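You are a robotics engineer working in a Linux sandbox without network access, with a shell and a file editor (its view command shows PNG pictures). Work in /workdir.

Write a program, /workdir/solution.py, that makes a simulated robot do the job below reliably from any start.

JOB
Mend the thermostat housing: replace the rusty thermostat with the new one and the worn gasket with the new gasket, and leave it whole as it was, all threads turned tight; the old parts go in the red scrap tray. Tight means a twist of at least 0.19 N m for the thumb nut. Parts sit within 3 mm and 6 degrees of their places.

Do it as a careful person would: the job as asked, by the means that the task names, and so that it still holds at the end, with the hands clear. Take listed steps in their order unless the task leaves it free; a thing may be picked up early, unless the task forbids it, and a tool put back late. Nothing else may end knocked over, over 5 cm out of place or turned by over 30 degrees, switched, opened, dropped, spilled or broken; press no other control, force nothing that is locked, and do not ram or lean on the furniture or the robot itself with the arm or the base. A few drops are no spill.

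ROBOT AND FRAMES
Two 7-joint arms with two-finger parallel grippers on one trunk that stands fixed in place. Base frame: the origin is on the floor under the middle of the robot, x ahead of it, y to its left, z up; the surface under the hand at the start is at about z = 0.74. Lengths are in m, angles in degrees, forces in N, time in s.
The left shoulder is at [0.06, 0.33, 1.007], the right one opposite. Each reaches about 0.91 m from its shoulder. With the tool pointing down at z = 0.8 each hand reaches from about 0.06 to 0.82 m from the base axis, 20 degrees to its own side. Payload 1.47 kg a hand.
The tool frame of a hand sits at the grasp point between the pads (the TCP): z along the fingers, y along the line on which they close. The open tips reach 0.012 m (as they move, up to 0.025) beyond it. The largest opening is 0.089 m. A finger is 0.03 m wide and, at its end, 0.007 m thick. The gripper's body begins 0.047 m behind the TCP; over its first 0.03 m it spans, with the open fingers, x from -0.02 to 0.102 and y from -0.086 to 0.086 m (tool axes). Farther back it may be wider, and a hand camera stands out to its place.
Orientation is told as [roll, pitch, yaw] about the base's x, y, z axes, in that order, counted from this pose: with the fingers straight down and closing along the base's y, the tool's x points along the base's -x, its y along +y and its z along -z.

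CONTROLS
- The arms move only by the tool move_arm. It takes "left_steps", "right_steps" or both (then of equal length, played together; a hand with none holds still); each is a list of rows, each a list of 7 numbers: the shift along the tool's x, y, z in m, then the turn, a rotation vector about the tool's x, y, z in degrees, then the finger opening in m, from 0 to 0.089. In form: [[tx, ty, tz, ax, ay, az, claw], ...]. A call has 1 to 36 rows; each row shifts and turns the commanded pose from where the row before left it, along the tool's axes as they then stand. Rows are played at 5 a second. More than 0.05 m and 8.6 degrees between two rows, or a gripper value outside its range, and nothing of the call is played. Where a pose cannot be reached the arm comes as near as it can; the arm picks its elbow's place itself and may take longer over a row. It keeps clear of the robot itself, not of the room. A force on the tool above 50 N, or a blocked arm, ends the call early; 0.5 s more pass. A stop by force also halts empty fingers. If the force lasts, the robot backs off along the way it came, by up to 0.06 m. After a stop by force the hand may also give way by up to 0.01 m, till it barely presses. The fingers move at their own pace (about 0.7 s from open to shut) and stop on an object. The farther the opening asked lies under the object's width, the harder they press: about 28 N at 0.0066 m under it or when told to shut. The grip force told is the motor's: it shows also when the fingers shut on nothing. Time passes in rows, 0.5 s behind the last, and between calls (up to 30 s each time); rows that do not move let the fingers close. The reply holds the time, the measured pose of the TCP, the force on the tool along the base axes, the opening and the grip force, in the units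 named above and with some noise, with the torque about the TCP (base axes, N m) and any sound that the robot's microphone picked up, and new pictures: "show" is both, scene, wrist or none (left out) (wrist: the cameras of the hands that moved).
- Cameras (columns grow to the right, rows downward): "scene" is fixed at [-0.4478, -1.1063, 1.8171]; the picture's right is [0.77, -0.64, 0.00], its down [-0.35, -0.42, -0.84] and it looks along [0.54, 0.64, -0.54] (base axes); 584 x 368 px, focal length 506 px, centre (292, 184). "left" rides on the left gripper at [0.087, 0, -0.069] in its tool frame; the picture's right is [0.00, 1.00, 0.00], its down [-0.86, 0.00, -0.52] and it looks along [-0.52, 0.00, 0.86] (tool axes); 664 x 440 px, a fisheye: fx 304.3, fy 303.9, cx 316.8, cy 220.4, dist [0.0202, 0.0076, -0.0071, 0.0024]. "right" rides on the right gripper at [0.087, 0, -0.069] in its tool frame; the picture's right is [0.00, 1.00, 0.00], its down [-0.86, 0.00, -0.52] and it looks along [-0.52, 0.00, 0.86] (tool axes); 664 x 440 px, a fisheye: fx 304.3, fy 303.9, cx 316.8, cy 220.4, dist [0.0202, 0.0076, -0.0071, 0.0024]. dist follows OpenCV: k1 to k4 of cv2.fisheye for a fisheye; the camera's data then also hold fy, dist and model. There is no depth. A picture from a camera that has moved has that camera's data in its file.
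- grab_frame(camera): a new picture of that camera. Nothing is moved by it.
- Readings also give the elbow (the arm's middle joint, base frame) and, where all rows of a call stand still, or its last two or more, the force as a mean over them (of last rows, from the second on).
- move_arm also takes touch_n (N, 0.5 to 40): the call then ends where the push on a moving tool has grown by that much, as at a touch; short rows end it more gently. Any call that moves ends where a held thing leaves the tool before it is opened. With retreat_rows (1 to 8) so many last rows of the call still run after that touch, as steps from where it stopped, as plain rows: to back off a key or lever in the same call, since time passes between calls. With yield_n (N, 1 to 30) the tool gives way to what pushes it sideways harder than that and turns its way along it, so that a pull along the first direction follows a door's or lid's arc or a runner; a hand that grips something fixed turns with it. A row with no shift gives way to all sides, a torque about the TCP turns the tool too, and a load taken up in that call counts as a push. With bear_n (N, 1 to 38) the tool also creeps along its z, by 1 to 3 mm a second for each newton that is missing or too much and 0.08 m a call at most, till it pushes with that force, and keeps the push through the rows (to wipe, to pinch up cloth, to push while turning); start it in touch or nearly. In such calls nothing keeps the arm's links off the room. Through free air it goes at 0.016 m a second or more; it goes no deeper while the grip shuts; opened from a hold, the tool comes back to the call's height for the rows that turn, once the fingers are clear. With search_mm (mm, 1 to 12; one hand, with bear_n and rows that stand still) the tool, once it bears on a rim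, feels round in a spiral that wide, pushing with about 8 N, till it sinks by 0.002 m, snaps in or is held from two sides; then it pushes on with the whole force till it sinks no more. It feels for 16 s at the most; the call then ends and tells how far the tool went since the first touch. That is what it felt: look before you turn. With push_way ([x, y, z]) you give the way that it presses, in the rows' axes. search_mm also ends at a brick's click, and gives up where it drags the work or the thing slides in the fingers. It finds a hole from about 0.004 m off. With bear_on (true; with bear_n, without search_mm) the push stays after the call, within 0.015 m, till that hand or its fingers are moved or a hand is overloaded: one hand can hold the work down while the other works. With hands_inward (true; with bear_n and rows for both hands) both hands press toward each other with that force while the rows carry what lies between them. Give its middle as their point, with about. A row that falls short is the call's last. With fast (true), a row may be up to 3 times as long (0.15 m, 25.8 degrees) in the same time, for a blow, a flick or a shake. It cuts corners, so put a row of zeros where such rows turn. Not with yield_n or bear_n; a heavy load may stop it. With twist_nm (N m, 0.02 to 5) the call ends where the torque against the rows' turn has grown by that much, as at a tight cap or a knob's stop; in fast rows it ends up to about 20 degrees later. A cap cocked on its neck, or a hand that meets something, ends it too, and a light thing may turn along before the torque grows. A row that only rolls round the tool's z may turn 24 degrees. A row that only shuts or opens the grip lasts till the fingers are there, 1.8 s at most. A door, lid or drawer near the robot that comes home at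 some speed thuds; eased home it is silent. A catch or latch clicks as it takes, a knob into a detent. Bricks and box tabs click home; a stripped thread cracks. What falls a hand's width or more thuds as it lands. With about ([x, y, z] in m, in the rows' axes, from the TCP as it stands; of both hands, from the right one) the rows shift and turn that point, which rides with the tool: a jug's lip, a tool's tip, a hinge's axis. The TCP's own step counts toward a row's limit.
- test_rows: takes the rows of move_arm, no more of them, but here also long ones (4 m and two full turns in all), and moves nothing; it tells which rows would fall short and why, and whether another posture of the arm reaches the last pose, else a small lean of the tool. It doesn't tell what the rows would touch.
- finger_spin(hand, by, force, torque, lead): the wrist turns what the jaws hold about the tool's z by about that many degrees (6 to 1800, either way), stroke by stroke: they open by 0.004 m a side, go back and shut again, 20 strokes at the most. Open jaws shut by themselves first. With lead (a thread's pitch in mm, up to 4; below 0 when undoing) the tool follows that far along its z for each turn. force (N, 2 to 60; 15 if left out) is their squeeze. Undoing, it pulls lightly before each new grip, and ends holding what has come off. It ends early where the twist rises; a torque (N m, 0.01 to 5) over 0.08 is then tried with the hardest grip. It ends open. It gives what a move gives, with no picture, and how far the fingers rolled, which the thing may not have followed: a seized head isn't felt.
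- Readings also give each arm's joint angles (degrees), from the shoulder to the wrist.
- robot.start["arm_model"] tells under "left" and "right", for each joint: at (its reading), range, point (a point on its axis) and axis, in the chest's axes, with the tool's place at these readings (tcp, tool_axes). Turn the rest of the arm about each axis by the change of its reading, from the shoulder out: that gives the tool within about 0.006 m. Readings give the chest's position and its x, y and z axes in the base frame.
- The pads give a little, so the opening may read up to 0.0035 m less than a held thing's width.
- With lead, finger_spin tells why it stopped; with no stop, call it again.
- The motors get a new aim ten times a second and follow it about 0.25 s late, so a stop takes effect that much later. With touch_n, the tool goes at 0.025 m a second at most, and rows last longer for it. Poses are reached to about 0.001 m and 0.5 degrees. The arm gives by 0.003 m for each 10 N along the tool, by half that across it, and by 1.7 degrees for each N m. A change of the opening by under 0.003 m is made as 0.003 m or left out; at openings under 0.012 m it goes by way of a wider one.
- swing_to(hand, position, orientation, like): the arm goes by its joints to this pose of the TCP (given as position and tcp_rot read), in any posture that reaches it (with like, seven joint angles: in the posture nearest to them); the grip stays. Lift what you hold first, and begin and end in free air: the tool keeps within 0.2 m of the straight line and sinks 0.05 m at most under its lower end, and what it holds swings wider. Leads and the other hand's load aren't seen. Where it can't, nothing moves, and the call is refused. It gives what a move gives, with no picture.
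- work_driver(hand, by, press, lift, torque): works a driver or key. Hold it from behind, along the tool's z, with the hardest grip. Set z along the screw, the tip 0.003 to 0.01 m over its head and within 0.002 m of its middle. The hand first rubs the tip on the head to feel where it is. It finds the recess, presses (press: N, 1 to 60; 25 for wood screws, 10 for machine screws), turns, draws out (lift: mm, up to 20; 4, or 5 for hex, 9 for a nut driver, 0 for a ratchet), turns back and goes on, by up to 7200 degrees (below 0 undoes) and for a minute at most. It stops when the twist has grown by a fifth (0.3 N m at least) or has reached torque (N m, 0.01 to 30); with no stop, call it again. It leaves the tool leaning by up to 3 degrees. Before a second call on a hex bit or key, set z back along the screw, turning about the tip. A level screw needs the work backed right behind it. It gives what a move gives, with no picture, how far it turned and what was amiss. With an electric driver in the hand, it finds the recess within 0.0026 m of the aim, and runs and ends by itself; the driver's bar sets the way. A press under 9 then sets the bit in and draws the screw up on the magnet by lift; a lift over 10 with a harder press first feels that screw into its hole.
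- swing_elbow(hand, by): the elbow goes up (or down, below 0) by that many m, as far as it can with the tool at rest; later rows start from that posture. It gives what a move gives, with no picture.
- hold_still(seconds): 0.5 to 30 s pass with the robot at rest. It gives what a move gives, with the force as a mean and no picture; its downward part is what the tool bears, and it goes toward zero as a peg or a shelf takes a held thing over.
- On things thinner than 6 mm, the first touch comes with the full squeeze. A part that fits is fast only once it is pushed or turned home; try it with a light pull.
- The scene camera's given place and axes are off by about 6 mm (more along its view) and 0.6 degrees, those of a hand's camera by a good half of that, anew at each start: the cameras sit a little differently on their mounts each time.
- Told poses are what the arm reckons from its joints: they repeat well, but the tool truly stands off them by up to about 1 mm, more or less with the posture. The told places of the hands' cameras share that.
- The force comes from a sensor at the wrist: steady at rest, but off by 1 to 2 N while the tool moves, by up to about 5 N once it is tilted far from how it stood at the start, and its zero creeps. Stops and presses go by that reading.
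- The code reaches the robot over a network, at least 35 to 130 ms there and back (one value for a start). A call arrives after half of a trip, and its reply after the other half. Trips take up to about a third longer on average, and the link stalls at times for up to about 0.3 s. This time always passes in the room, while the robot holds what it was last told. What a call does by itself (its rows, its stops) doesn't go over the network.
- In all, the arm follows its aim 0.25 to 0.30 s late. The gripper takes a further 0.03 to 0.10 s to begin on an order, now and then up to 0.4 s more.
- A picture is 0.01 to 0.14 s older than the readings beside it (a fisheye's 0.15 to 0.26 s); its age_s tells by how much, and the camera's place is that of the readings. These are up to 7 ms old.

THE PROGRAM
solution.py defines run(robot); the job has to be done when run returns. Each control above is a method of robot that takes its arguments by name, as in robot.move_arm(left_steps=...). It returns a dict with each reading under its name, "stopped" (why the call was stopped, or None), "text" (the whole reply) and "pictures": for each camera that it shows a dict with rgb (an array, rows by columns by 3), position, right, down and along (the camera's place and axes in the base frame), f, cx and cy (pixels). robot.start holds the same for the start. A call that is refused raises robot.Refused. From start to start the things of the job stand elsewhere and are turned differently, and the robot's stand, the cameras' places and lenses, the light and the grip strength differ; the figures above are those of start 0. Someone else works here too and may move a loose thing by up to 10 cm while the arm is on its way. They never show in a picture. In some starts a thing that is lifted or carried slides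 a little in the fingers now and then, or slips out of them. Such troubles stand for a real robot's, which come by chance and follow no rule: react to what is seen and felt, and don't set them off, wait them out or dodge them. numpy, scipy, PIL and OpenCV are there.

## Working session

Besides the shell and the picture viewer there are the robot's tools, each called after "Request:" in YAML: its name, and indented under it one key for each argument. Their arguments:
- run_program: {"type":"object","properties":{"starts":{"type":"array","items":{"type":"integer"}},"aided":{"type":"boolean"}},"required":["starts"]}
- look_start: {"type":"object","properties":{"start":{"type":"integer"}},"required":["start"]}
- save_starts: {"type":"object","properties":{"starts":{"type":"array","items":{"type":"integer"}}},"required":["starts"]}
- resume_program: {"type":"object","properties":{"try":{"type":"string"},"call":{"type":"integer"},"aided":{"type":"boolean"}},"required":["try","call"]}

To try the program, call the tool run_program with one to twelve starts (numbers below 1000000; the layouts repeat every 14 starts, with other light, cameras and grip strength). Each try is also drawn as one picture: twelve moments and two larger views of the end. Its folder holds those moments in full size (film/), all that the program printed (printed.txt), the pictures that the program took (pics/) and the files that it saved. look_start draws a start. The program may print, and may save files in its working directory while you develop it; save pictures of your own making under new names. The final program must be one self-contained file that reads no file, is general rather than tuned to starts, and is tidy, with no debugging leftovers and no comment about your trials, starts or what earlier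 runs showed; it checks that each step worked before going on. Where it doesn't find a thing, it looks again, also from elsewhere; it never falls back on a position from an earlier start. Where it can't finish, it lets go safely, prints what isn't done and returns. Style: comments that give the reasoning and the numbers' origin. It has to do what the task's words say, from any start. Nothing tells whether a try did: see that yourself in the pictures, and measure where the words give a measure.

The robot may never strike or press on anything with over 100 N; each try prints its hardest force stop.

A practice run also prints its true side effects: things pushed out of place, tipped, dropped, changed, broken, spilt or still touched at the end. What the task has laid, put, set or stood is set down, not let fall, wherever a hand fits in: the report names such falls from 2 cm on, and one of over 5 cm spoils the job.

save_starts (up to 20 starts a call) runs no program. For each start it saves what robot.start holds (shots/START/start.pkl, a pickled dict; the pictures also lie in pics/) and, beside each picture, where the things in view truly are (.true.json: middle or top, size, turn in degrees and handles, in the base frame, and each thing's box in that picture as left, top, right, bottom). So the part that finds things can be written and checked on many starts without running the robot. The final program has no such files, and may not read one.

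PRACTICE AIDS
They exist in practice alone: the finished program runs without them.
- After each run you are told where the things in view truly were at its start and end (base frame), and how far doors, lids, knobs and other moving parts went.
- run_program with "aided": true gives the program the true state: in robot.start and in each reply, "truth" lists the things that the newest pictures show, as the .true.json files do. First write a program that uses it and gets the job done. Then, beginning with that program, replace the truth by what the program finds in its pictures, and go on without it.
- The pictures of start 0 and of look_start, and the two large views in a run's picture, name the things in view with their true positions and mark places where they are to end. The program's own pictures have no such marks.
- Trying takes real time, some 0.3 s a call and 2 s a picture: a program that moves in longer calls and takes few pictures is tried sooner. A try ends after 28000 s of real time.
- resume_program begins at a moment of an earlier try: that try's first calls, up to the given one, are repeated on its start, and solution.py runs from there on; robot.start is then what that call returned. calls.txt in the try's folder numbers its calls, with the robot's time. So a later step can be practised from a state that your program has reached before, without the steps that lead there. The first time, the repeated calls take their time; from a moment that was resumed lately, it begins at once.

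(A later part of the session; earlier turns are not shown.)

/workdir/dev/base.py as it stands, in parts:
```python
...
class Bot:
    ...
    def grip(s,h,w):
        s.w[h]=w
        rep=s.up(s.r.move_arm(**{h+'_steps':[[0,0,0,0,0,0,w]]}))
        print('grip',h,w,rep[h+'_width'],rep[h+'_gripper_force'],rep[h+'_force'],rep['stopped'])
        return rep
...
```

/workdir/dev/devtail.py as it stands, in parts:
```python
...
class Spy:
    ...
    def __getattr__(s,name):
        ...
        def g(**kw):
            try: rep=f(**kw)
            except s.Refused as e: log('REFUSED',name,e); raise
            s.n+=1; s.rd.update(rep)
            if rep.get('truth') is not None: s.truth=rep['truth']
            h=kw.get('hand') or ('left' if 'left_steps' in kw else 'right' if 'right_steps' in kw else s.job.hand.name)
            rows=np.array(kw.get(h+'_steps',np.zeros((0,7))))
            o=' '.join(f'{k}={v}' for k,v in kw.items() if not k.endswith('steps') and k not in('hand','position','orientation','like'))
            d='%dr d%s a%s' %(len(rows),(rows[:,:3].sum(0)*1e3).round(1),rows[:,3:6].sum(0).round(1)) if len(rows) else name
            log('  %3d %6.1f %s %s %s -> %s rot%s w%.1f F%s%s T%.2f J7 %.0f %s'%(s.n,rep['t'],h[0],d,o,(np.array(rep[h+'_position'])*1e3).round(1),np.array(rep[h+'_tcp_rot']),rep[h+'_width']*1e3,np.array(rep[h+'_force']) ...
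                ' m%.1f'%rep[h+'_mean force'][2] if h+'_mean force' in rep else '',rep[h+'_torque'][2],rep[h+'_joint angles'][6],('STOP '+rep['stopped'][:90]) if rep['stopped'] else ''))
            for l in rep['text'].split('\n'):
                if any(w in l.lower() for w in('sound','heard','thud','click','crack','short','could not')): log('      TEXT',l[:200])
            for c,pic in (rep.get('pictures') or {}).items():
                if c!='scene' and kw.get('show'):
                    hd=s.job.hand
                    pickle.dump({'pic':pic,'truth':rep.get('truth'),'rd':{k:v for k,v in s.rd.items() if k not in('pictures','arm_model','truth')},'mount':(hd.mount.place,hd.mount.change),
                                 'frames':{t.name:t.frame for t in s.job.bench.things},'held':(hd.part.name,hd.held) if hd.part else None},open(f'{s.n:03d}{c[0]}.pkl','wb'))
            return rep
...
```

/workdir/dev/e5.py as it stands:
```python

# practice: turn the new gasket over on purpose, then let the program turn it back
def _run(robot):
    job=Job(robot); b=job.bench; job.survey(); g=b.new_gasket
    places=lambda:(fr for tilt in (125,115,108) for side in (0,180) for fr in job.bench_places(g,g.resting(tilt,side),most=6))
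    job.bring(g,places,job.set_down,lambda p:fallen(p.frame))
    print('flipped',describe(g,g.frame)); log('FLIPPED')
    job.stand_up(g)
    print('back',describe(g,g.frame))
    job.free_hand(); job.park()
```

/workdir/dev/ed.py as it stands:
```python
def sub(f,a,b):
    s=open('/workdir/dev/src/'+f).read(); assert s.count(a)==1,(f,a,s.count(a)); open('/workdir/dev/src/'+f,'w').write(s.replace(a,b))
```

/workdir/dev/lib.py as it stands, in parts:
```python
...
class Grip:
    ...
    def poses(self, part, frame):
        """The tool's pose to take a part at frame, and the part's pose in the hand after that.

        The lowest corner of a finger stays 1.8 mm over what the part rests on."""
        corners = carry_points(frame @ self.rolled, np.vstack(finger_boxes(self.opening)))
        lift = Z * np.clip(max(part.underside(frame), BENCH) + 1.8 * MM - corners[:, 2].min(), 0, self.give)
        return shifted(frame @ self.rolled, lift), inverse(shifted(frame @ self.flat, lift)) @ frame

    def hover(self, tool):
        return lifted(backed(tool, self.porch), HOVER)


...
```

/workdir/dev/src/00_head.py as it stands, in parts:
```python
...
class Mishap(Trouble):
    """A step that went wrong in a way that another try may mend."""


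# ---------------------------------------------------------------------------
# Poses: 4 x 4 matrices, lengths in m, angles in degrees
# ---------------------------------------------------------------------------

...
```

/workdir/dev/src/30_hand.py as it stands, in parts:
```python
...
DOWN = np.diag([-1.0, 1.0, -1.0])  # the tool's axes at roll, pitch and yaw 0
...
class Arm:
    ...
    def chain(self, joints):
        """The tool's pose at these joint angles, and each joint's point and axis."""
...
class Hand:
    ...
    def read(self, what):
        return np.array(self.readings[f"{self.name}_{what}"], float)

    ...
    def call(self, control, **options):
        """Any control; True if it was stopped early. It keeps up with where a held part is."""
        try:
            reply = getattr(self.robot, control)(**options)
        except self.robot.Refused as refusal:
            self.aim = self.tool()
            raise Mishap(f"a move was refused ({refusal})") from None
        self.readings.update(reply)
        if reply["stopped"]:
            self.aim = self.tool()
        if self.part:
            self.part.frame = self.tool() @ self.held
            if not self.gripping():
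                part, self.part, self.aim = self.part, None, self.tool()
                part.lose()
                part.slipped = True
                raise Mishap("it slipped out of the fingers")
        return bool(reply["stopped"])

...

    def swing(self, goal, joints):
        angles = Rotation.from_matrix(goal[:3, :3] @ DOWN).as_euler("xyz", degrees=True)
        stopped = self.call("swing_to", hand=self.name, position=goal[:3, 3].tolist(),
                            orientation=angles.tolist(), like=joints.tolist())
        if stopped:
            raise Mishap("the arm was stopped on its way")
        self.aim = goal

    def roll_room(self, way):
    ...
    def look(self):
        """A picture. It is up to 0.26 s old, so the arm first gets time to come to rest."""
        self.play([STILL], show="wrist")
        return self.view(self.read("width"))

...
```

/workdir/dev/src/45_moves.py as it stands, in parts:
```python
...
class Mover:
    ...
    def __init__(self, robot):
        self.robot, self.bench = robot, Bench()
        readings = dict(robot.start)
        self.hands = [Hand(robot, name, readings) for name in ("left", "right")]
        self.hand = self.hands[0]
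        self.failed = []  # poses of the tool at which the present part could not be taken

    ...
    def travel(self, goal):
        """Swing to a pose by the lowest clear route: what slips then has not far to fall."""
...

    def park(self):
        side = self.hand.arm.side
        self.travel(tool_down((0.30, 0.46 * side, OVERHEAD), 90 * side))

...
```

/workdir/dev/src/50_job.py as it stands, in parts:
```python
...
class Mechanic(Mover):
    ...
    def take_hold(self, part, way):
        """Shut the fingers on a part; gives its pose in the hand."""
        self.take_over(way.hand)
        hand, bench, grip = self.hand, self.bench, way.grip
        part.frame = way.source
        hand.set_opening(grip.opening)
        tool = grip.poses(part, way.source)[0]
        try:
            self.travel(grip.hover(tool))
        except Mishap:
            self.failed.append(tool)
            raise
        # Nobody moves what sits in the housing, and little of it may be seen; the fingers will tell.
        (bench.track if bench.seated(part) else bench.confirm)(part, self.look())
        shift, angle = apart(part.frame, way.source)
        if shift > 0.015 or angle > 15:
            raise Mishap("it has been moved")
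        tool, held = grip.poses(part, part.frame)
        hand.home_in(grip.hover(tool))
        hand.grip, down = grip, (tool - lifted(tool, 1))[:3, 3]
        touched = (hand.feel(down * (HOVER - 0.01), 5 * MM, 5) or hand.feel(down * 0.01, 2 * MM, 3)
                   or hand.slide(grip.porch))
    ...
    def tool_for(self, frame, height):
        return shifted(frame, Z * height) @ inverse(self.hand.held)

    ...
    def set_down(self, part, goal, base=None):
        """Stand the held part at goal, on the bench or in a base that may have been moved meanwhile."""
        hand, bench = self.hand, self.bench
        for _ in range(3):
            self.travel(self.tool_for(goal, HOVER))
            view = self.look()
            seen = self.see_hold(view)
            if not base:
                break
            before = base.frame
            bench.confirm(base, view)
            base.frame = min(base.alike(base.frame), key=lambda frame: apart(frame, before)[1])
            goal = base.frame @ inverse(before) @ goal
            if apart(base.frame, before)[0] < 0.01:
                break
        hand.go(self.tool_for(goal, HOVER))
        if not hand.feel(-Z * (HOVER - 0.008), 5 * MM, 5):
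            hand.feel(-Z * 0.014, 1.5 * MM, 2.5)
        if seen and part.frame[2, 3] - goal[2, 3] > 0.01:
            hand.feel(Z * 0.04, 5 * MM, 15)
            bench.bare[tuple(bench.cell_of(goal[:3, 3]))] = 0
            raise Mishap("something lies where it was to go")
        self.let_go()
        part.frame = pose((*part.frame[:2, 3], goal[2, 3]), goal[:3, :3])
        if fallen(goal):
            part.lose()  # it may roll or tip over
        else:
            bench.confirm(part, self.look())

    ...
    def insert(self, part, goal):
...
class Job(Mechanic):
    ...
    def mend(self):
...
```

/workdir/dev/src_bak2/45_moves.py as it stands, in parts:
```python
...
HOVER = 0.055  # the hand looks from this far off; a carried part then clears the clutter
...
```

```bash
cd /workdir/runs; grep -B4 -A6 REFUSED 033_start0/log.txt | cut -c1-190 | head -48; echo; grep -B3 -A3 REFUSED 033_start5/log.txt | cut -c1-190; grep -c REFUSED 0[23]*/log.txt | grep -v ":0"; grep -i -m3 "refus" 033_start0/calls.txt | cut -c1-400; head -30 033_start0/calls.txt | tail -3 | cut -c1-400
```

```text
   36   94.6 r 1r d[0. 0. 0.] a[0. 0. 0.]  -> [ 515.4 -394.2  770.9] rot[ -0.1 -35.9 120.2] w17.8 F[-0.2  0.   0.6] m0.6 T-0.03 J7 27 
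   37   98.0 r 14r d[-32.1   0.1 -44.7] a[0. 0. 0.] touch_n=15 -> [ 515.6 -394.2  826.1] rot[ -0.1 -35.8 120.1] w17.8 F[-0.2  0.   0.1] T-0.05 J7 30 
SET_DOWN new gasket
   38   99.0 r swing_to  -> [ 515.6 -394.1  885.6] rot[  0.  -35.9 120.1] w17.8 F[-0.6  0.  -0.3] T-0.07 J7 32 
REFUSED swing_to it found no way there; nothing moved
!!! Mishap set_down a move was refused (it found no way there; nothing moved)
FREE_HAND
SET_DOWN new gasket
   39  101.1 r swing_to  -> [ 601.7 -428.1  824.2] rot[  0.1 -36.1  29.8] w17.8 F[-0.1 -0.1 -0.1] T0.09 J7 72 
   40  101.9 r 1r d[0. 0. 0.] a[0. 0. 0.] show=wrist -> [ 601.8 -428.5  824.6] rot[  0.  -36.1  29.9] w17.8 F[-0.2  0.2  0. ] m-0.1 T0.06 J7 72 
      fit new gasket s0.90 [ 650.2 -400.8  799.6] yaw 29.7 tilt 0.3 | truth-est [0.8 0.8 0.4] yaw 210 tilt 0
--
   55  124.1 r 1r d[0. 0. 0.] a[0. 0. 0.]  -> [ 602.3 -428.2  771.1] rot[  0.1 -36.3  30. ] w17.8 F[-0.3  0.   0.3] m0.2 T0.06 J7 60 
   56  127.5 r 14r d[-32.5  -0.1 -44.4] a[0. 0. 0.] touch_n=15 -> [ 600.9 -428.7  825.7] rot[  0.1 -36.3  30. ] w17.8 F[-0.3  0.3 -0.7] T0.03 J7 72 
SET_DOWN new gasket
   57  128.8 r swing_to  -> [ 602.  -427.8  915.8] rot[ -0.1 -36.2  29.9] w17.8 F[-0.3  0.3  0.1] T0.05 J7 91 
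REFUSED swing_to it found no way there; nothing moved
!!! Mishap set_down a move was refused (it found no way there; nothing moved)
FREE_HAND
SET_DOWN new gasket
   58  130.2 r swing_to  -> [ 650.  -339.3  825.1] rot[ -0.2 -35.9  44.9] w17.8 F[-0.5 -0.1 -0.3] T0.05 J7 76 
   59  131.0 r 1r d[0. 0. 0.] a[0. 0. 0.] show=wrist -> [ 650.3 -339.5  825.1] rot[ -0.2 -35.9  44.8] w17.8 F[-0.4  0.1 -0.1] m-0.2 T0.05 J7 76 
      fit new gasket s0.88 [ 689.9 -300.4  799.5] yaw 44.8 tilt 0.4 | truth-est [1.1 1.4 0.5] yaw 225 tilt 0
--
   72  150.9 r 1r d[0. 0. 0.] a[0. 0. 0.]  -> [ 650.7 -339.7  772. ] rot[ -0.2 -35.9  44.8] w17.8 F[-0.2  0.3  0.2] m0.1 T0.04 J7 67 
   73  154.3 r 14r d[-32.3  -0.  -44.5] a[0. 0. 0.] touch_n=15 -> [ 650.4 -339.4  827. ] rot[ -0.2 -35.9  44.8] w17.8 F[-0.5 -0.1 -0.6] T0.04 J7 76 
SET_DOWN new gasket
   74  155.6 r swing_to  -> [ 650.8 -339.6  916.3] rot[ -0.1 -36.3  44.7] w17.8 F[-0.7 -0.1 -0.5] T0.03 J7 89 
REFUSED swing_to it found no way there; nothing moved
!!! Mishap set_down a move was refused (it found no way there; nothing moved)
FREE_HAND
SET_DOWN new gasket
   75  157.1 r swing_to  -> [ 730.2 -258.8  825.2] rot[  0.  -35.8  45. ] w17.8 F[-0.2  0.  -0.1] T0.06 J7 91 
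   76  157.8 r 1r d[0. 0. 0.] a[0. 0. 0.] show=wrist -> [ 730.2 -258.9  825.2] rot[  0.  -35.8  44.9] w17.8 F[-0.4  0.  -0.2] m-0.0 T0.04 J7 91 
      fit new gasket s0.43 [ 769.8 -218.9  799.8] yaw 45.5 tilt 1.0 | truth-est [ 0.2 -0.1 -0.8] yaw 225 tilt 0
--
   88  176.8 r 1r d[0. 0. 0.] a[0. 0. 0.]  -> [ 731.1 -258.8  771.6] rot[  0.  -35.9  44.9] w17.8 F[-0.2  0.1  0.5] m0.3 T0.04 J7 85 
   89  180.2 r 14r d[-32.3  -0.1 -44.5] a[0. 0. 0.] touch_n=15 -> [ 730.4 -258.3  826.2] rot[  0.  -35.8  44.9] w17.8 F[-0.5  0.3 -0.3] T0.02 J7 92 
SET_DOWN new gasket
   90  181.4 r swing_to  -> [ 730.7 -258.7  916.5] rot[ -0.2 -35.9  45.1] w17.8 F[-0.7  0.4  0.4] T0.00 J7 103 
REFUSED swing_to it found no way there; nothing moved
!!! Mishap set_down a move was refused (it found no way there; nothing moved)
FREE_HAND
SET_DOWN new gasket
   91  183.5 r swing_to  -> [ 802.1 -366.2  825.7] rot[  0.2 -36.   29.9] w17.8 F[-0.6  0.2  0.1] T0.04 J7 108 
   92  185.1 r 1r d[0. 0. 0.] a[0. 0. 0.] show=wrist -> [ 802.1 -367.9  825.7] rot[  0.2 -36.   29.9] w17.8 F[-0.6  0.3 -0.3] m-0.0 T0.03 J7 108 
      fit new gasket s0.89 [ 849.6 -340.1  800.3] yaw 30.1 tilt 0.2 | truth-est [ 1.4  1.1 -0.3] yaw 210 tilt 0
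--

   47  115.7 r 14r d[ 27.8   0.2 -47.4] a[0. 0. 0.] touch_n=15 -> [363.4 -88.7 825.9] rot[  0.2  30.2 -77.6] w18.0 F[ 0.3 -0.3 -0.7] T0.01 J7 -119 
SET_DOWN new gasket
   48  117.3 r swing_to  -> [363.6 -88.8 976.5] rot[  0.1  30.3 -77.6] w18.0 F[ 0.4 -0.3 -0.1] T0.02 J7 -97 
REFUSED swing_to it found no way there; nothing moved
!!! Mishap set_down a move was refused (it found no way there; nothing moved)
FREE_HAND
SET_DOWN new gasket
033_start0/log.txt:16
033_start2/log.txt:10
033_start5/log.txt:1
28 84.7 s swing_to
29 85.5 s move_arm
30 86.7 s move_arm
```

```bash
cd /workdir/dev; cat > /tmp/e.py <<'E'
import sys; sys.path.insert(0,'/workdir/dev')
from ed import sub
sub('00_head.py','''    """A step that went wrong in a way that another try may mend."""
''','''    """A step that went wrong in a way that another try may mend."""


class Refusal(Mishap):
    """A move that the robot did not begin."""
''')
sub('30_hand.py','raise Mishap(f"a move was refused ({refusal})") from None','raise Refusal(f"a move was refused ({refusal})") from None')
sub('30_hand.py','''    def swing(self, goal, joints):
        angles = Rotation.from_matrix(goal[:3, :3] @ DOWN).as_euler("xyz", degrees=True)
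        stopped = self.call("swing_to", hand=self.name, position=goal[:3, 3].tolist(),
                            orientation=angles.tolist(), like=joints.tolist())
        if stopped:
            raise Mishap("the arm was stopped on its way")
        self.aim = goal
''','''    def swing(self, goal, joints, splits=2):
        """A swing that strays far from the straight line is refused; it is then made in halves."""
        angles = Rotation.from_matrix(goal[:3, :3] @ DOWN).as_euler("xyz", degrees=True)
        try:
            if self.call("swing_to", hand=self.name, position=goal[:3, 3].tolist(),
                         orientation=angles.tolist(), like=joints.tolist()):
                raise Mishap("the arm was stopped on its way")
        except Refusal:
            if not splits:
                raise
            halfway = (self.read("joint angles") + joints) / 2
            self.swing(self.arm.chain(halfway)[0], halfway, splits - 1)
            self.swing(goal, joints, splits - 1)
        self.aim = goal
''')
sub('45_moves.py','''    def park(self):
''','''    def head_for(self, above, tool):
        """Travel to a pose above the tool's next one. If that fails, the next plan chooses another."""
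        try:
            self.travel(above)
        except Mishap:
            self.failed.append(tool)
            raise

    def park(self):
''')
sub('45_moves.py',"# poses of the tool at which the present part could not be taken","# poses of the tool at which the present part could not be taken or left")
sub('50_job.py','''        try:
            self.travel(grip.hover(tool))
        except Mishap:
            self.failed.append(tool)
            raise
''','''        self.head_for(grip.hover(tool), tool)
''')
sub('50_job.py','''            self.travel(self.tool_for(goal, HOVER))
            view = self.look()
''','''            self.head_for(self.tool_for(goal, HOVER), hand.grip.poses(part, goal)[0])
            view = self.look()
''')
E
python3 /tmp/e.py; ./mk.sh e5.py; sed -i "s/except s.Refused as e: log('REFUSED',name,e); raise/except s.Refused as e: log('REFUSED',name,e,{k:np.round(v,2) for k,v in kw.items() if k in('position','orientation','like')}); raise/" devtail.py; ./mk.sh e5.py
```

```text
(no output)
```

Request:
run_program:
  starts: [0,2]
  aided: true

```text
start 0: the program ran to its end; ended at 222 s after 87 calls; force stops 0; side effects: none; picture: runs/034_start0/film.png
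truly, at the start (base frame, m): new thermostat middle [0.439, -0.057, 0.763], turned 178.0 degrees; new gasket middle [0.487, -0.345, 0.746], turned -150.0 degrees; water outlet middle [0.65, 0.12, 0.855], turned -90.0 degrees; thumb nut middle [0.645, 0.174, 0.834], turned -90.0 degrees; thumb nut middle [0.645, 0.066, 0.834], turned -90.0 degrees; worn gasket middle [0.645, 0.12, 0.81], turned -90.0 degrees; red scrap tray top [0.567, 0.419, 0.744], turned -60.0 degrees; red scrap tray middle [0.567, 0.419, 0.752], turned -60.0 degrees; ribbed board middle [0.499, -0.25, 0.748], turned -69.0 degrees; drilled block middle [0.625, -0.09, 0.756], turned -90.0 degrees
truly, at the end (base frame, m): new thermostat middle [0.439, -0.057, 0.763], turned 178.0 degrees; new gasket middle [0.438, 0.282, 0.746], turned -143.0 degrees; water outlet middle [0.65, 0.12, 0.855], turned -90.0 degrees; thumb nut middle [0.645, 0.174, 0.834], turned -90.0 degrees; thumb nut middle [0.645, 0.066, 0.834], turned -90.0 degrees; worn gasket middle [0.645, 0.12, 0.81], turned -90.0 degrees; red scrap tray top [0.567, 0.419, 0.744], turned -60.0 degrees; belt pulley middle [0.393, -0.318, 0.749], turned -71.0 degrees; red scrap tray middle [0.567, 0.419, 0.752], turned -60.0 degrees; ribbed board middle [0.499, -0.25, 0.748], turned -68.0 degrees
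new gasket: something is in the way of the fingers; trying again
flipped [450.  132.7 745.9] yaw -74.5 tilt 179.8 | truth-est [0.  0.3 0.1] yaw 106 tilt 180
back [437.5 281.9 745.6] yaw 127.3 tilt 0.2 | truth-est [0.5 0.1 0.4] yaw -53 tilt 0

start 2: the program ran to its end; ended at 173 s after 68 calls; force stops 0; side effects: none; picture: runs/034_start2/film.png
truly, at the start (base frame, m): new thermostat middle [0.466, -0.072, 0.763], turned -80.0 degrees; new gasket middle [0.661, -0.432, 0.756], turned -80.0 degrees; water outlet middle [0.65, 0.02, 0.855], turned -90.0 degrees; thumb nut middle [0.645, 0.074, 0.834], turned -90.0 degrees; thumb nut middle [0.645, -0.034, 0.834], turned -90.0 degrees; worn gasket middle [0.645, 0.02, 0.81], turned -90.0 degrees; red scrap tray top [0.777, 0.227, 0.744], turned -84.0 degrees; drilled block middle [0.625, -0.19, 0.756], turned -90.0 degrees; belt pulley middle [0.517, -0.38, 0.749], turned -92.0 degrees
truly, at the end (base frame, m): new thermostat middle [0.466, -0.072, 0.763], turned -80.0 degrees; new gasket middle [0.515, 0.275, 0.746], turned 45.0 degrees; water outlet middle [0.65, 0.02, 0.855], turned -90.0 degrees; thumb nut middle [0.645, 0.074, 0.834], turned -90.0 degrees; thumb nut middle [0.645, -0.034, 0.834], turned -90.0 degrees; worn gasket middle [0.645, 0.02, 0.81], turned -90.0 degrees; red scrap tray top [0.777, 0.227, 0.744], turned -84.0 degrees; belt pulley middle [0.517, -0.38, 0.749], turned -92.0 degrees
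flipped [447.9  98.  746.3] yaw 107.2 tilt 179.8 | truth-est [ 0.1  0.  -0.3] yaw -73 tilt 180
back [514.4 274.8 745.9] yaw 135.0 tilt 0.0 | truth-est [0.6 0.2 0.1] yaw 135 tilt 0
```

```bash
cd /workdir; ls; ls dev dev/src; cat dev/mk.sh dev/build.sh; wc -l dev/src/*.py; tail -30 dev/e4.py
```

```text
dev
pics
runs
shots
solution.py
start0
dev:
base.py
build.sh
devtail.py
dims.py
dv.py
e1.py
e2.py
e3.py
e4.py
e5.py
ed.py
fake.py
geo.py
lg.sh
lib.py
maps.py
margins.py
mc.py
mk.sh
mkres.py
mont.py
mounts.pkl
old
src
src_bak1
src_bak2
src_bak3
src_bak4
t1.py
t10.py
t11.py
t12.py
t13.py
t14.py
t15.py
t16.py
t17.py
t18.py
t19.py
t2.py
t20.py
t21.py
t22.py
t23.py
t24.py
t25.py
t26.py
t27.py
t28.py
t3.py
t30.py
t31.py
t32.py
t33.py
t34.py
t35.py
t4.py
t40.py
t41.py
t42.py
t43.py
t44.py
t45.py
t46.py
t47.py
t48.py
t49.py
t5.py
t6.py
t7.py
t8.py
t9.py

dev/src:
00_head.py
10_shapes.py
15_models.py
17_gripper.py
20_view.py
25_fit.py
30_hand.py
35_parts.py
40_bench.py
45_moves.py
50_job.py
90_run.py
#!/bin/bash
cd /workdir/dev; ./build.sh; cat lib.py devtail.py $1 > ../solution.py; cd ..; python3 -c "import solution"
#!/bin/bash
cd /workdir/dev; cat src/[0-9]*.py > lib.py
  106 dev/src/00_head.py
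  144 dev/src/10_shapes.py
   59 dev/src/15_models.py
   43 dev/src/17_gripper.py
   95 dev/src/20_view.py
  193 dev/src/25_fit.py
  202 dev/src/30_hand.py
  193 dev/src/35_parts.py
  183 dev/src/40_bench.py
  178 dev/src/45_moves.py
  472 dev/src/50_job.py
    4 dev/src/90_run.py
 1872 total

# fault injection for practice: let the held part go at a random moment of the carry
TIMER=[None]; COUNT=[0]; RNG=[None]
_pick=Job.__globals__['_Job'].pick
def pick(s,part,way):
    if RNG[0] is None: RNG[0]=np.random.default_rng(int(abs(s.hands[0].arm.home[0,3])*1e7)+SALT)
    r=RNG[0]; high=part.underside(part.frame)>BENCH+0.02; TIMER[0]=None
    if COUNT[0]<MOST and r.uniform()<(P_HIGH if high else P_LOW): TIMER[0]=r.uniform(1.0,4.0) if high else r.uniform(1.5,5.5)
    return _pick(s,part,way)
_Job.pick=pick
_call=Hand.call
def call(h,control,**o):
    if h.part and TIMER[0] is not None:
        key=h.name+'_steps'
        if control=='swing_to':
            goal=pose(o['position'],Rotation.from_euler('xyz',o['orientation'],degrees=True).as_matrix()@DOWN)
            rows=[[float(x) for x in (*r,h.opening)] for r in h.rows_to(goal)][:36]
        else: rows=[list(r) for r in o[key]]
        k=int(max(TIMER[0],0)/0.2); TIMER[0]-=0.2*len(rows)+0.3
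        if o.get('show'): TIMER[0]=None
        elif k<len(rows):
            TIMER[0]=None; COUNT[0]+=1; rows=rows[:k+2]
            for r in rows[k:]: r[6]=min(h.grip.width+0.008,WIDE)
            log('INJECT',h.part.name); print('(injected)',h.part.name)
            h.robot.move_arm(**{key:rows+[[0,0,0,0,0,0,rows[-1][6]]]*2})
            return _call(h,'move_arm',**{key:[[0,0,0,0,0,0,h.opening]]})
    return _call(h,control,**o)
Hand.call=call
SALT,MOST,P_HIGH,P_LOW=2,4,0.45,0.25
```

```bash
cd /workdir/dev; ./build.sh; sed -n 1,450p lib.py
```

```text
"""Mend the thermostat housing.

The two thumb nuts and the water outlet are taken off and stood on bare bench. The worn
gasket and the rusty thermostat go into the scrap tray, the new ones into the housing.
Then the outlet goes back on, and the nuts are turned tight and tried once more.

Every thing has a model of convex pieces, whose edges are fitted to the pictures of the
hand cameras. The same models tell which hand and grip reach a part, and by which way.
A part is looked at before it is taken, in the fingers, and after it is let go, and the
last stretch of every approach is made by touch. A part that slipped or was moved is
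searched for, stood up again if need be, and taken anew.
"""

from collections import namedtuple
from contextlib import suppress
from functools import lru_cache, partial
from itertools import chain, islice

import cv2
import numpy as np
from scipy.spatial import ConvexHull
from scipy.spatial.transform import Rotation

MM = 0.001
BENCH = 0.74  # height of the bench top, from the job's description
X, Y, Z = np.eye(3)


class Trouble(Exception):
    """A step that could not be done; the text says why."""


class Mishap(Trouble):
    """A step that went wrong in a way that another try may mend."""


class Refusal(Mishap):
    """A move that the robot did not begin."""


# ---------------------------------------------------------------------------
# Poses: 4 x 4 matrices, lengths in m, angles in degrees
# ---------------------------------------------------------------------------

def unit(v):
    return v / (np.linalg.norm(v, axis=-1, keepdims=True) + 1e-12)


def turn(vector):
    return Rotation.from_rotvec(vector, degrees=True).as_matrix()


def turn_vector(matrix):
    return Rotation.from_matrix(matrix).as_rotvec(degrees=True)


def pose(place=(0, 0, 0), axes=None):
    result = np.eye(4)
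    result[:3, 3] = place
    if axes is not None:
        result[:3, :3] = axes
    return result


def inverse(frame):
    return pose(-frame[:3, :3].T @ frame[:3, 3], frame[:3, :3].T)


def carry_points(frame, points):
    return points @ frame[:3, :3].T + frame[:3, 3]


def shifted(frame, by):
    return pose(frame[:3, 3] + by, frame[:3, :3])


def angle_between(a, b):
    return np.degrees(np.arctan2(np.linalg.norm(np.cross(a, b)), np.dot(a, b)))


def swing_between(a, b):
    """The rotation vector of the shortest turn that takes direction a to b."""
    return unit(np.cross(a, b)) * angle_between(a, b)


def nudged(frame, change, about):
    """frame shifted by change[:3] and turned by change[3:], along and about the axes of `about`."""
    return about @ pose(change[:3], turn(change[3:])) @ inverse(about) @ frame


def spun(yaw, place=(0, 0, 0)):
    return pose(place, turn(Z * yaw))


def apart(frame, other):
    """How far two poses differ, in m and in degrees."""
    return np.linalg.norm((frame - other)[:3, 3]), np.linalg.norm(turn_vector(frame[:3, :3].T @ other[:3, :3]))


def tilt_of(frame):
    return angle_between(frame[:3, 2], Z)


def low_side(frame):
    """Toward which side a pose is tilted, as a yaw in its own axes."""
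    return np.degrees(np.arctan2(-frame[2, 1], -frame[2, 0]))


# ---------------------------------------------------------------------------
# Shapes: every thing is a few convex pieces, given in mm
# ---------------------------------------------------------------------------

def ring(radius, x=0.0, y=0.0, corners=32):
    a = np.arange(corners) * 2 * np.pi / corners
    return np.column_stack([x + radius * np.cos(a), y + radius * np.sin(a)])


def level(outline, z):
    return np.column_stack([outline, np.full(len(outline), z)])


def prism(outline, low, high):
    return np.vstack([level(outline, low), level(outline, high)])


def box(xs, ys, zs):
    return np.array([(x, y, z) for x in xs for y in ys for z in zs], float)


def rounded(half_x, half_y, radius):
    return np.vstack([ring(radius, sx * (half_x - radius), sy * (half_y - radius), 16)
                      for sx in (-1, 1) for sy in (-1, 1)])


class Piece:
    """The convex hull of some points, less round holes (x, y, radius) along z.

    A piece without a colour is only roughly known: it hides things and is kept
    clear of, but its edges are not looked for."""

    def __init__(self, points, colour=None, holes=()):
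        self.points = np.asarray(points, float) * MM
        self.colour = colour
        self.holes = np.array(holes, float).reshape(-1, 3) * MM
        self.hull = ConvexHull(self.points)
        self.planes = np.unique(self.hull.equations.round(7), axis=0)
        self.middle = (self.points.min(0) + self.points.max(0)) / 2
        self.radius = np.linalg.norm(self.points - self.middle, axis=1).max()

    def gap(self, points):
        """How far points lie outside (never overrated); below 0 inside."""
        return (points @ self.planes[:, :3].T + self.planes[:, 3]).max(1)

    def hides(self, points, eye):
        """Which of the points this piece covers as seen from eye."""
        ray = eye - points
        near = np.linalg.norm(np.cross(unit(ray), self.middle - points), axis=1) < self.radius
        start, ray = points[near], ray[near]
        # 0.1 mm of slack keeps a point on the surface from hiding itself.
        depth = start @ self.planes[:, :3].T + self.planes[:, 3] + 0.1 * MM
        rate = ray @ self.planes[:, :3].T
        reach = -depth / np.where(np.abs(rate) < 1e-12, 1e-12, rate)
        enter = np.where(rate <= -1e-12, reach, 0).max(1, initial=0)
        leave = np.where(rate > -1e-12, reach, 1).min(1, initial=1)
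        hit = enter < leave
        for x, y, radius in self.holes:
            ends = [start[:, :2] + t[:, None] * ray[:, :2] - (x, y) for t in (enter, leave)]
            hit &= np.maximum(*(np.linalg.norm(e, axis=1) for e in ends)) > radius + 0.1 * MM
        near[near] = hit
        return near

    def edges(self, step):
        """Rows of: point on an edge, its direction, the normals of its two faces, length."""
        rows = []
        normals = self.hull.equations[:, :3]
        for face, neighbours in enumerate(self.hull.neighbors):
            for corner, other in enumerate(neighbours):
                if other > face and normals[face] @ normals[other] < 0.9999:
                    a, b = self.points[np.delete(self.hull.simplices[face], corner)]
                    length = np.linalg.norm(b - a)
                    count = max(1, round(length / step))
                    rows += [[*(a + (b - a) * (k + 0.5) / count), *unit(b - a),
                              *normals[face], *normals[other], length / count] for k in range(count)]
        for x, y, radius in self.holes:
            count = max(16, round(2 * np.pi * radius / step))
            for out in level(ring(1, corners=count), 0):
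                for z, side in ((self.points[:, 2].min(), -1), (self.points[:, 2].max(), 1)):
                    rows.append([*((x, y, z) + radius * out), *np.cross(Z, out),
                                 *(side * Z), *-out, 2 * np.pi * radius / count])
        return np.array(rows)


# Edge points that a camera sees, in the thing's frame. out points across the
# edge, away from the thing; rim marks the edges with background behind them.
Edges = namedtuple("Edges", "point out length colour rim")


def pick_edges(edges, which):
    return Edges(*(field[which] for field in edges))


class Shape:
    def __init__(self, pieces, step=2.5, creases=True):
        self.pieces, self.creases = pieces, creases
        self.points = np.vstack([piece.points for piece in pieces])
        self.middle = (self.points.min(0) + self.points.max(0)) / 2
        self.radius = np.linalg.norm(self.points - self.middle, axis=1).max()
        self.wire = np.vstack([self.points] + [piece.edges(6 * MM)[:, :3] for piece in pieces])
        rows, colours = [np.zeros((0, 13))], []
        for piece in pieces:
            if piece.colour:
                found = piece.edges(step * MM)
                # Where pieces of one colour join there is no edge to be seen.
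                for other in pieces:
                    if other is not piece and other.colour == piece.colour:
                        found = found[other.gap(found[:, :3]) > 0.05 * MM]
                rows.append(found)
                colours += [piece.colour] * len(found)
        self.rows, self.colours = np.vstack(rows), np.array(colours)

    def gap(self, points):
        """How near the nearest of the points comes; more than 3 cm is told as 3 cm."""
        near = points[np.linalg.norm(points - self.middle, axis=1) < self.radius + 0.03]
        return min(piece.gap(near).min(initial=0.03) for piece in self.pieces)

    def hides(self, points, eye):
        return np.any([piece.hides(points, eye) for piece in self.pieces], axis=0)

    def seen_from(self, eye):
        point, along, one, two = (self.rows[:, k:k + 3] for k in (0, 3, 6, 9))
        sight = eye - point
        facing = [(normal * sight).sum(1) > 0 for normal in (one, two)]
        rim = facing[0] != facing[1]
        # Faces that meet at over 30 degrees make a crease; the rest are facets of a curve.
        shown = rim | (facing[0] & facing[1] & ((one * two).sum(1) < 0.87) & self.creases)
        shown[shown] = ~self.hides(point[shown], eye)
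        out = unit(np.cross(along, sight))
        out *= np.where((out * (one + two)).sum(1) < 0, -1, 1)[:, None]
        length = self.rows[:, 12] * np.linalg.norm(np.cross(along, unit(sight)), axis=1)
        return pick_edges(Edges(point, out, length, self.colours, rim), shown)


def clearance(shape, frame, others):
    """The least gap to others, a list of (shape, frame). Where convex pieces meet, an edge of one enters the other."""
    gaps = [0.03]
    for other, where in others:
        into = inverse(where) @ frame
        if np.linalg.norm(carry_points(into, shape.middle) - other.middle) < shape.radius + other.radius + 0.03:
            gaps += [other.gap(carry_points(into, shape.wire)), shape.gap(carry_points(inverse(into), other.wire))]
    return min(gaps)


# The sizes below were measured in pictures of the hand cameras. The housing's
# origin is on the bench under its bore, a part's in the middle of its underside;
# in place, all have the housing's axes: studs along y, spout toward x.
STUD = 54


def flange(inset=0.0):
    return np.vstack([ring(38 - inset, corners=48), ring(15 - inset, 0, STUD), ring(15 - inset, 0, -STUD)])


def lathe(*steps):
    return np.vstack([level(ring(radius, corners=48), z) for radius, z in steps])


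def pipe(radius, stations, colour):
    """A bent pipe through stations (x, z, lean from upright)."""
    circles = [level(ring(radius), 0) @ turn(Y * lean).T + (x, 0, z) for x, z, lean in stations]
    return [Piece(np.vstack(pair), colour) for pair in zip(circles, circles[1:])]


def gasket_shape(colour):
    """A flat ring like the flange, with a raised tab on either side."""
    holes = [(0, STUD, 5), (0, -STUD, 5), (0, 0, 25.3)]
    return Shape([Piece(prism(flange(0.4), 0, 3.6), colour, holes)]
                 + [Piece(box((s * near, s * 55.6), (-8.7, 8.7), (0, high)), colour)
                    for s in (-1, 1) for near, high in ((30, 3.6), (47.2, 11.3))])


def thermostat_shape(metal, dome):
    """Disc, dome, bridge, body and the pin under it."""
    body = np.vstack([ring(14), [(x, y) for x in (-15.7, 15.7) for y in (-5, 5)]])
    return Shape([Piece(lathe((26.1, 26.4), (26.9, 27.8), (26.1, 29.2)), metal),
                  Piece(lathe((17.1, 29.2), (13, 32.5), (7, 34.5)), dome),
                  Piece(np.vstack([box((-6, 6), (-21, 21), (29.3,)), box((-6, 6), (-11, 11), (46.4,))]), metal),
                  Piece(prism(body, 3.3, 26.4), metal),
                  Piece(prism(ring(6.5, corners=16), 0, 3.3), dome)], step=1.5)


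# Base plate, flange, barrel, ribs, hose stubs, the two studs and the four bolt heads.
HOUSING = Shape(
    [Piece(prism(rounded(62.2, 105.2, 8.8), 0, 7.1), "black"),
     Piece(prism(flange(), 52, 63.2), "grey", [(0, 0, 28)]),
     Piece(prism(ring(34), 7, 60)),
     Piece(box((-5, 5), (-64, 64), (7, 52))),
     Piece(box((-65, 65), (-12, 12), (18, 42)))]
    + [Piece(prism(ring(3.7, 0, y, 16), 63.2, 86), "grey") for y in (-STUD, STUD)]
    + [Piece(prism(ring(10, x, y, 12), 7, 15)) for x in (-48, 48) for y in (-91, 91)], step=3)
OUTLET = Shape([Piece(prism(flange(), 0.5, 8.7), "grey", [(0, STUD, 4.9), (0, -STUD, 4.9)]),
                Piece(lathe((29.2, 8.7), (29.2, 17), (27, 25), (17, 33)))]
               + pipe(17, [(0, 25, 0), (0, 47, 0), (3, 53.8, 47), (34.5, 83, 47)], "grey"))
NUT = Shape([Piece(prism(ring(9), 0, 20.8), "brass"), Piece(prism(ring(12.8), 20.8, 30.5), "black")], step=1.5)
TRAY = Shape([Piece(np.vstack([level(rounded(107, 72, 12), 0), level(rounded(110, 75, 12), 23)]), "red")], step=8)
TRAY_WALLS = Shape([Piece(box((s * 107, s * 110), (-75, 75), (0, 24))) for s in (-1, 1)]
                   + [Piece(box((-110, 110), (s * 72, s * 75), (0, 24))) for s in (-1, 1)])
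# The leaflet is a tent card that leans back; its origin is the middle of its front edge.
LEAFLET = Shape([Piece(np.vstack([box((0, 187), (-210, 210), (4,)), box((146,), (-210, 210), (262,))]),
                       "grey")], step=10)


def finger_tip(opening):
    """How far the tips reach beyond the TCP: 12 mm when open, 25 mm when shut, along an arc."""
    return np.interp(opening, (0, 0.02, 0.035, 0.06, 0.075, 0.089), (0.025, 0.025, 0.024, 0.0205, 0.017, 0.012))


def finger_boxes(opening):
    """Corners of the fingers and their links in the tool frame."""
    tip, half = finger_tip(opening) / MM, opening / 2 / MM
    # From the tip back: half width, thickness, and the stretch that has them.
    stretches = ((15, 7, 0, 18), (15, 11, 18, 38), (19, 19, 38, 55), (19, 34, 55, 72))
    return [box((-x, x), (side * half, side * (half + thick)), (tip - near, tip - far)) * MM
            for side in (-1, 1) for x, thick, near, far in stretches]


# Behind the fingers, as one hand's camera sees the other hand: the body, the finger links,
# a box on its back, the camera on its stalk, and the wrist with its bulge to any side.
BODY = Shape([Piece(np.vstack([box((-22, 28), (-52, 52), (-45,)), box((-37, 37), (-52, 52), (-150,))])),
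              Piece(box((-14, 14), (-88, 88), (-47, -92))),
              Piece(box((-58, -30), (-20, 20), (-78, -122))),
              Piece(np.vstack([box((70, 104), (-20, 20), (-50, -98)), box((35,), (-6, 6), (-128,))])),
              Piece(np.vstack([level(ring(55, corners=12), -150), prism(ring(115, corners=12), -270, -220),
                               level(ring(55, corners=12), -300)]))])


@lru_cache
def gripper(opening):
    return Shape([Piece(corners / MM) for corners in finger_boxes(opening)] + BODY.pieces)


def open_fingers():
    """The outline of the wide open fingers: blade, pad, and the links that hide the rest."""
    pieces = []
    for s in (-1, 1):
        pieces += [Piece(box((-16.06, 16.06), (s * 45, s * 51.35), (10, -26)), "black"),
                   Piece(box((-13.77, 13.77), (s * 44, s * 45), (10.55, -26)), "black"),
                   Piece(box((-20, 20), (s * 50, s * 64), (-4, -60))),
                   Piece(box((-20, 20), (s * 43, s * 64), (-23, -60)))]
    return Shape(pieces, step=1, creases=False)


FINGERS = open_fingers()


# ---------------------------------------------------------------------------
# Pictures
# ---------------------------------------------------------------------------

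def ramp(value, low, high):
    return np.clip((value - low) / (high - low), 0, 1)


def sample(image, pixels):
    """The image's values at pixels (any shape, last axis column and row)."""
    flat = pixels.reshape(-1, 2).astype(np.float32)
    grid = np.resize(flat, (len(flat) // 1024 + 1, 1024, 2))
    values = cv2.remap(image, grid, None, cv2.INTER_LINEAR, borderMode=cv2.BORDER_REPLICATE)
    return values.reshape(-1, *image.shape[2:])[:len(flat)].reshape(pixels.shape[:-1] + image.shape[2:])


class Mount:
    """How a camera sits on its mount, as a correction to its told pose."""

    def __init__(self, picture, tool):
        self.place = carry_points(inverse(tool), np.array(picture["position"]))
        self.change = np.zeros(6)


class View:
    """A picture of a hand's camera."""

    def __init__(self, picture, mount, tool, opening):
        self.picture, self.mount, self.tool = picture, mount, tool
        axes = np.array([picture["right"], picture["down"], picture["along"]], float).T
        # The place is reckoned from the TCP's reading, as that is what moves are aimed by.
        self.told = pose(carry_points(tool, mount.place), Rotation.from_matrix(axes).as_matrix())
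        self.rgb = cv2.GaussianBlur(picture["rgb"].astype(np.float32), (0, 0), 0.8)
        self.clear = self.find_clear(opening)
        self.colours = self.find_colours()
        # Square roots of brightness: the grain is then about as strong in dark as in light.
        self.tone = np.sqrt(self.rgb)
        # Without the display gamma of 2.2, blur leaves an edge in its place.
        self.light = cv2.GaussianBlur(picture["rgb"].astype(np.float32) ** 2.2, (0, 0), 0.6)

    def camera(self):
        return nudged(self.told, self.mount.change, self.told)

    def project(self, points):
        """Pixels of points of the base frame, by OpenCV's fisheye model."""
        x, y, z = np.moveaxis(carry_points(inverse(self.camera()), points), -1, 0)
        radius = np.hypot(x, y) + 1e-12
        angle = np.arctan2(radius, z)
        k, square = self.picture["dist"], np.minimum(angle, 1.3) ** 2
        bent = angle * (1 + square * (k[0] + square * (k[1] + square * (k[2] + square * k[3])))) / radius
        return np.stack([self.picture["cx"] + self.picture["f"] * bent * x,
                         self.picture["cy"] + self.picture["fy"] * bent * y], -1)

    def pixel_size(self, point):
        return np.linalg.norm(point - self.told[:3, 3]) / self.picture["f"]

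    def find_clear(self, opening):
        """1 where neither the lens's black rim nor the gripper is in the picture."""
        rows, columns = self.rgb.shape[:2]
        clear = np.zeros((rows, columns), np.float32)
        centre = (round(self.picture["cx"]), round(self.picture["cy"]))
        cv2.circle(clear, centre, round(1.08 * self.picture["f"]), 1, -1)
        clear[:3], clear[-50:], clear[:, :3], clear[:, -3:] = 0, 0, 0, 0
        for corners in [] if opening is None else finger_boxes(opening):
            pixels = self.project(carry_points(self.tool, corners)).round().astype(np.int32)
            cv2.fillConvexPoly(clear, cv2.convexHull(pixels), 0)
        return cv2.erode(clear, np.ones((9, 9)))

    def find_colours(self):
        """For each colour, a map of how much the pixels look like it (0 to 1).

        Light and colour cast differ between cameras, so all is judged against the
        green of the bench, which fills most of any picture. Logarithms of ratios
        stay the same in a shadow; the 10 added tames the grain of dark pixels."""
        red, green, blue = np.moveaxis(np.log(self.rgb + 10), -1, 0)
        warm, cold, light = red - green, blue - green, (red + green + blue) / 3
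        bench = (self.clear > 0) & (warm + cold < -0.25) & (cold < 0.1) & (warm < 0)
        if not bench.any():
            raise Trouble("the bench is not in the picture")
        for _ in range(2):
            middle = [np.median(channel[bench]) for channel in (warm, cold, light)]
            bench = (self.clear > 0) & (np.hypot(warm - middle[0], cold - middle[1]) < 0.12)
        warm, cold, light = warm - middle[0], cold - middle[1], light - middle[2]
        # Measured (warm, cold): grey things (0.18, 0.16), the new gasket (-0.23, 0.52),
        # the tray (1.1, 0.1), brass (0.45, -0.45), wood (0.4, -0.16), rust (0.3 to 0.55, 0).
        thing = np.maximum(ramp(np.hypot(warm, cold), 0.10, 0.20), ramp(-light, 0.8, 1.1))
        grey = thing * ramp(np.hypot(warm - 0.18, cold - 0.16), 0.24, 0.14)
        red = ramp(warm, 0.7, 0.95)
        return {"bench": 1 - thing, "ground": np.maximum(1 - thing, red), "grey": grey, "red": red,
                "black": grey * ramp(light, 0.0, -0.3),
                "blue": ramp(cold - warm, 0.25, 0.55),
                "brass": ramp(-cold, 0.15, 0.35),
                "rust": thing * (1 - red) * ramp(warm - cold, 0.1, 0.25) * ramp(light, 0.0, -0.3)}


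# ---------------------------------------------------------------------------
```

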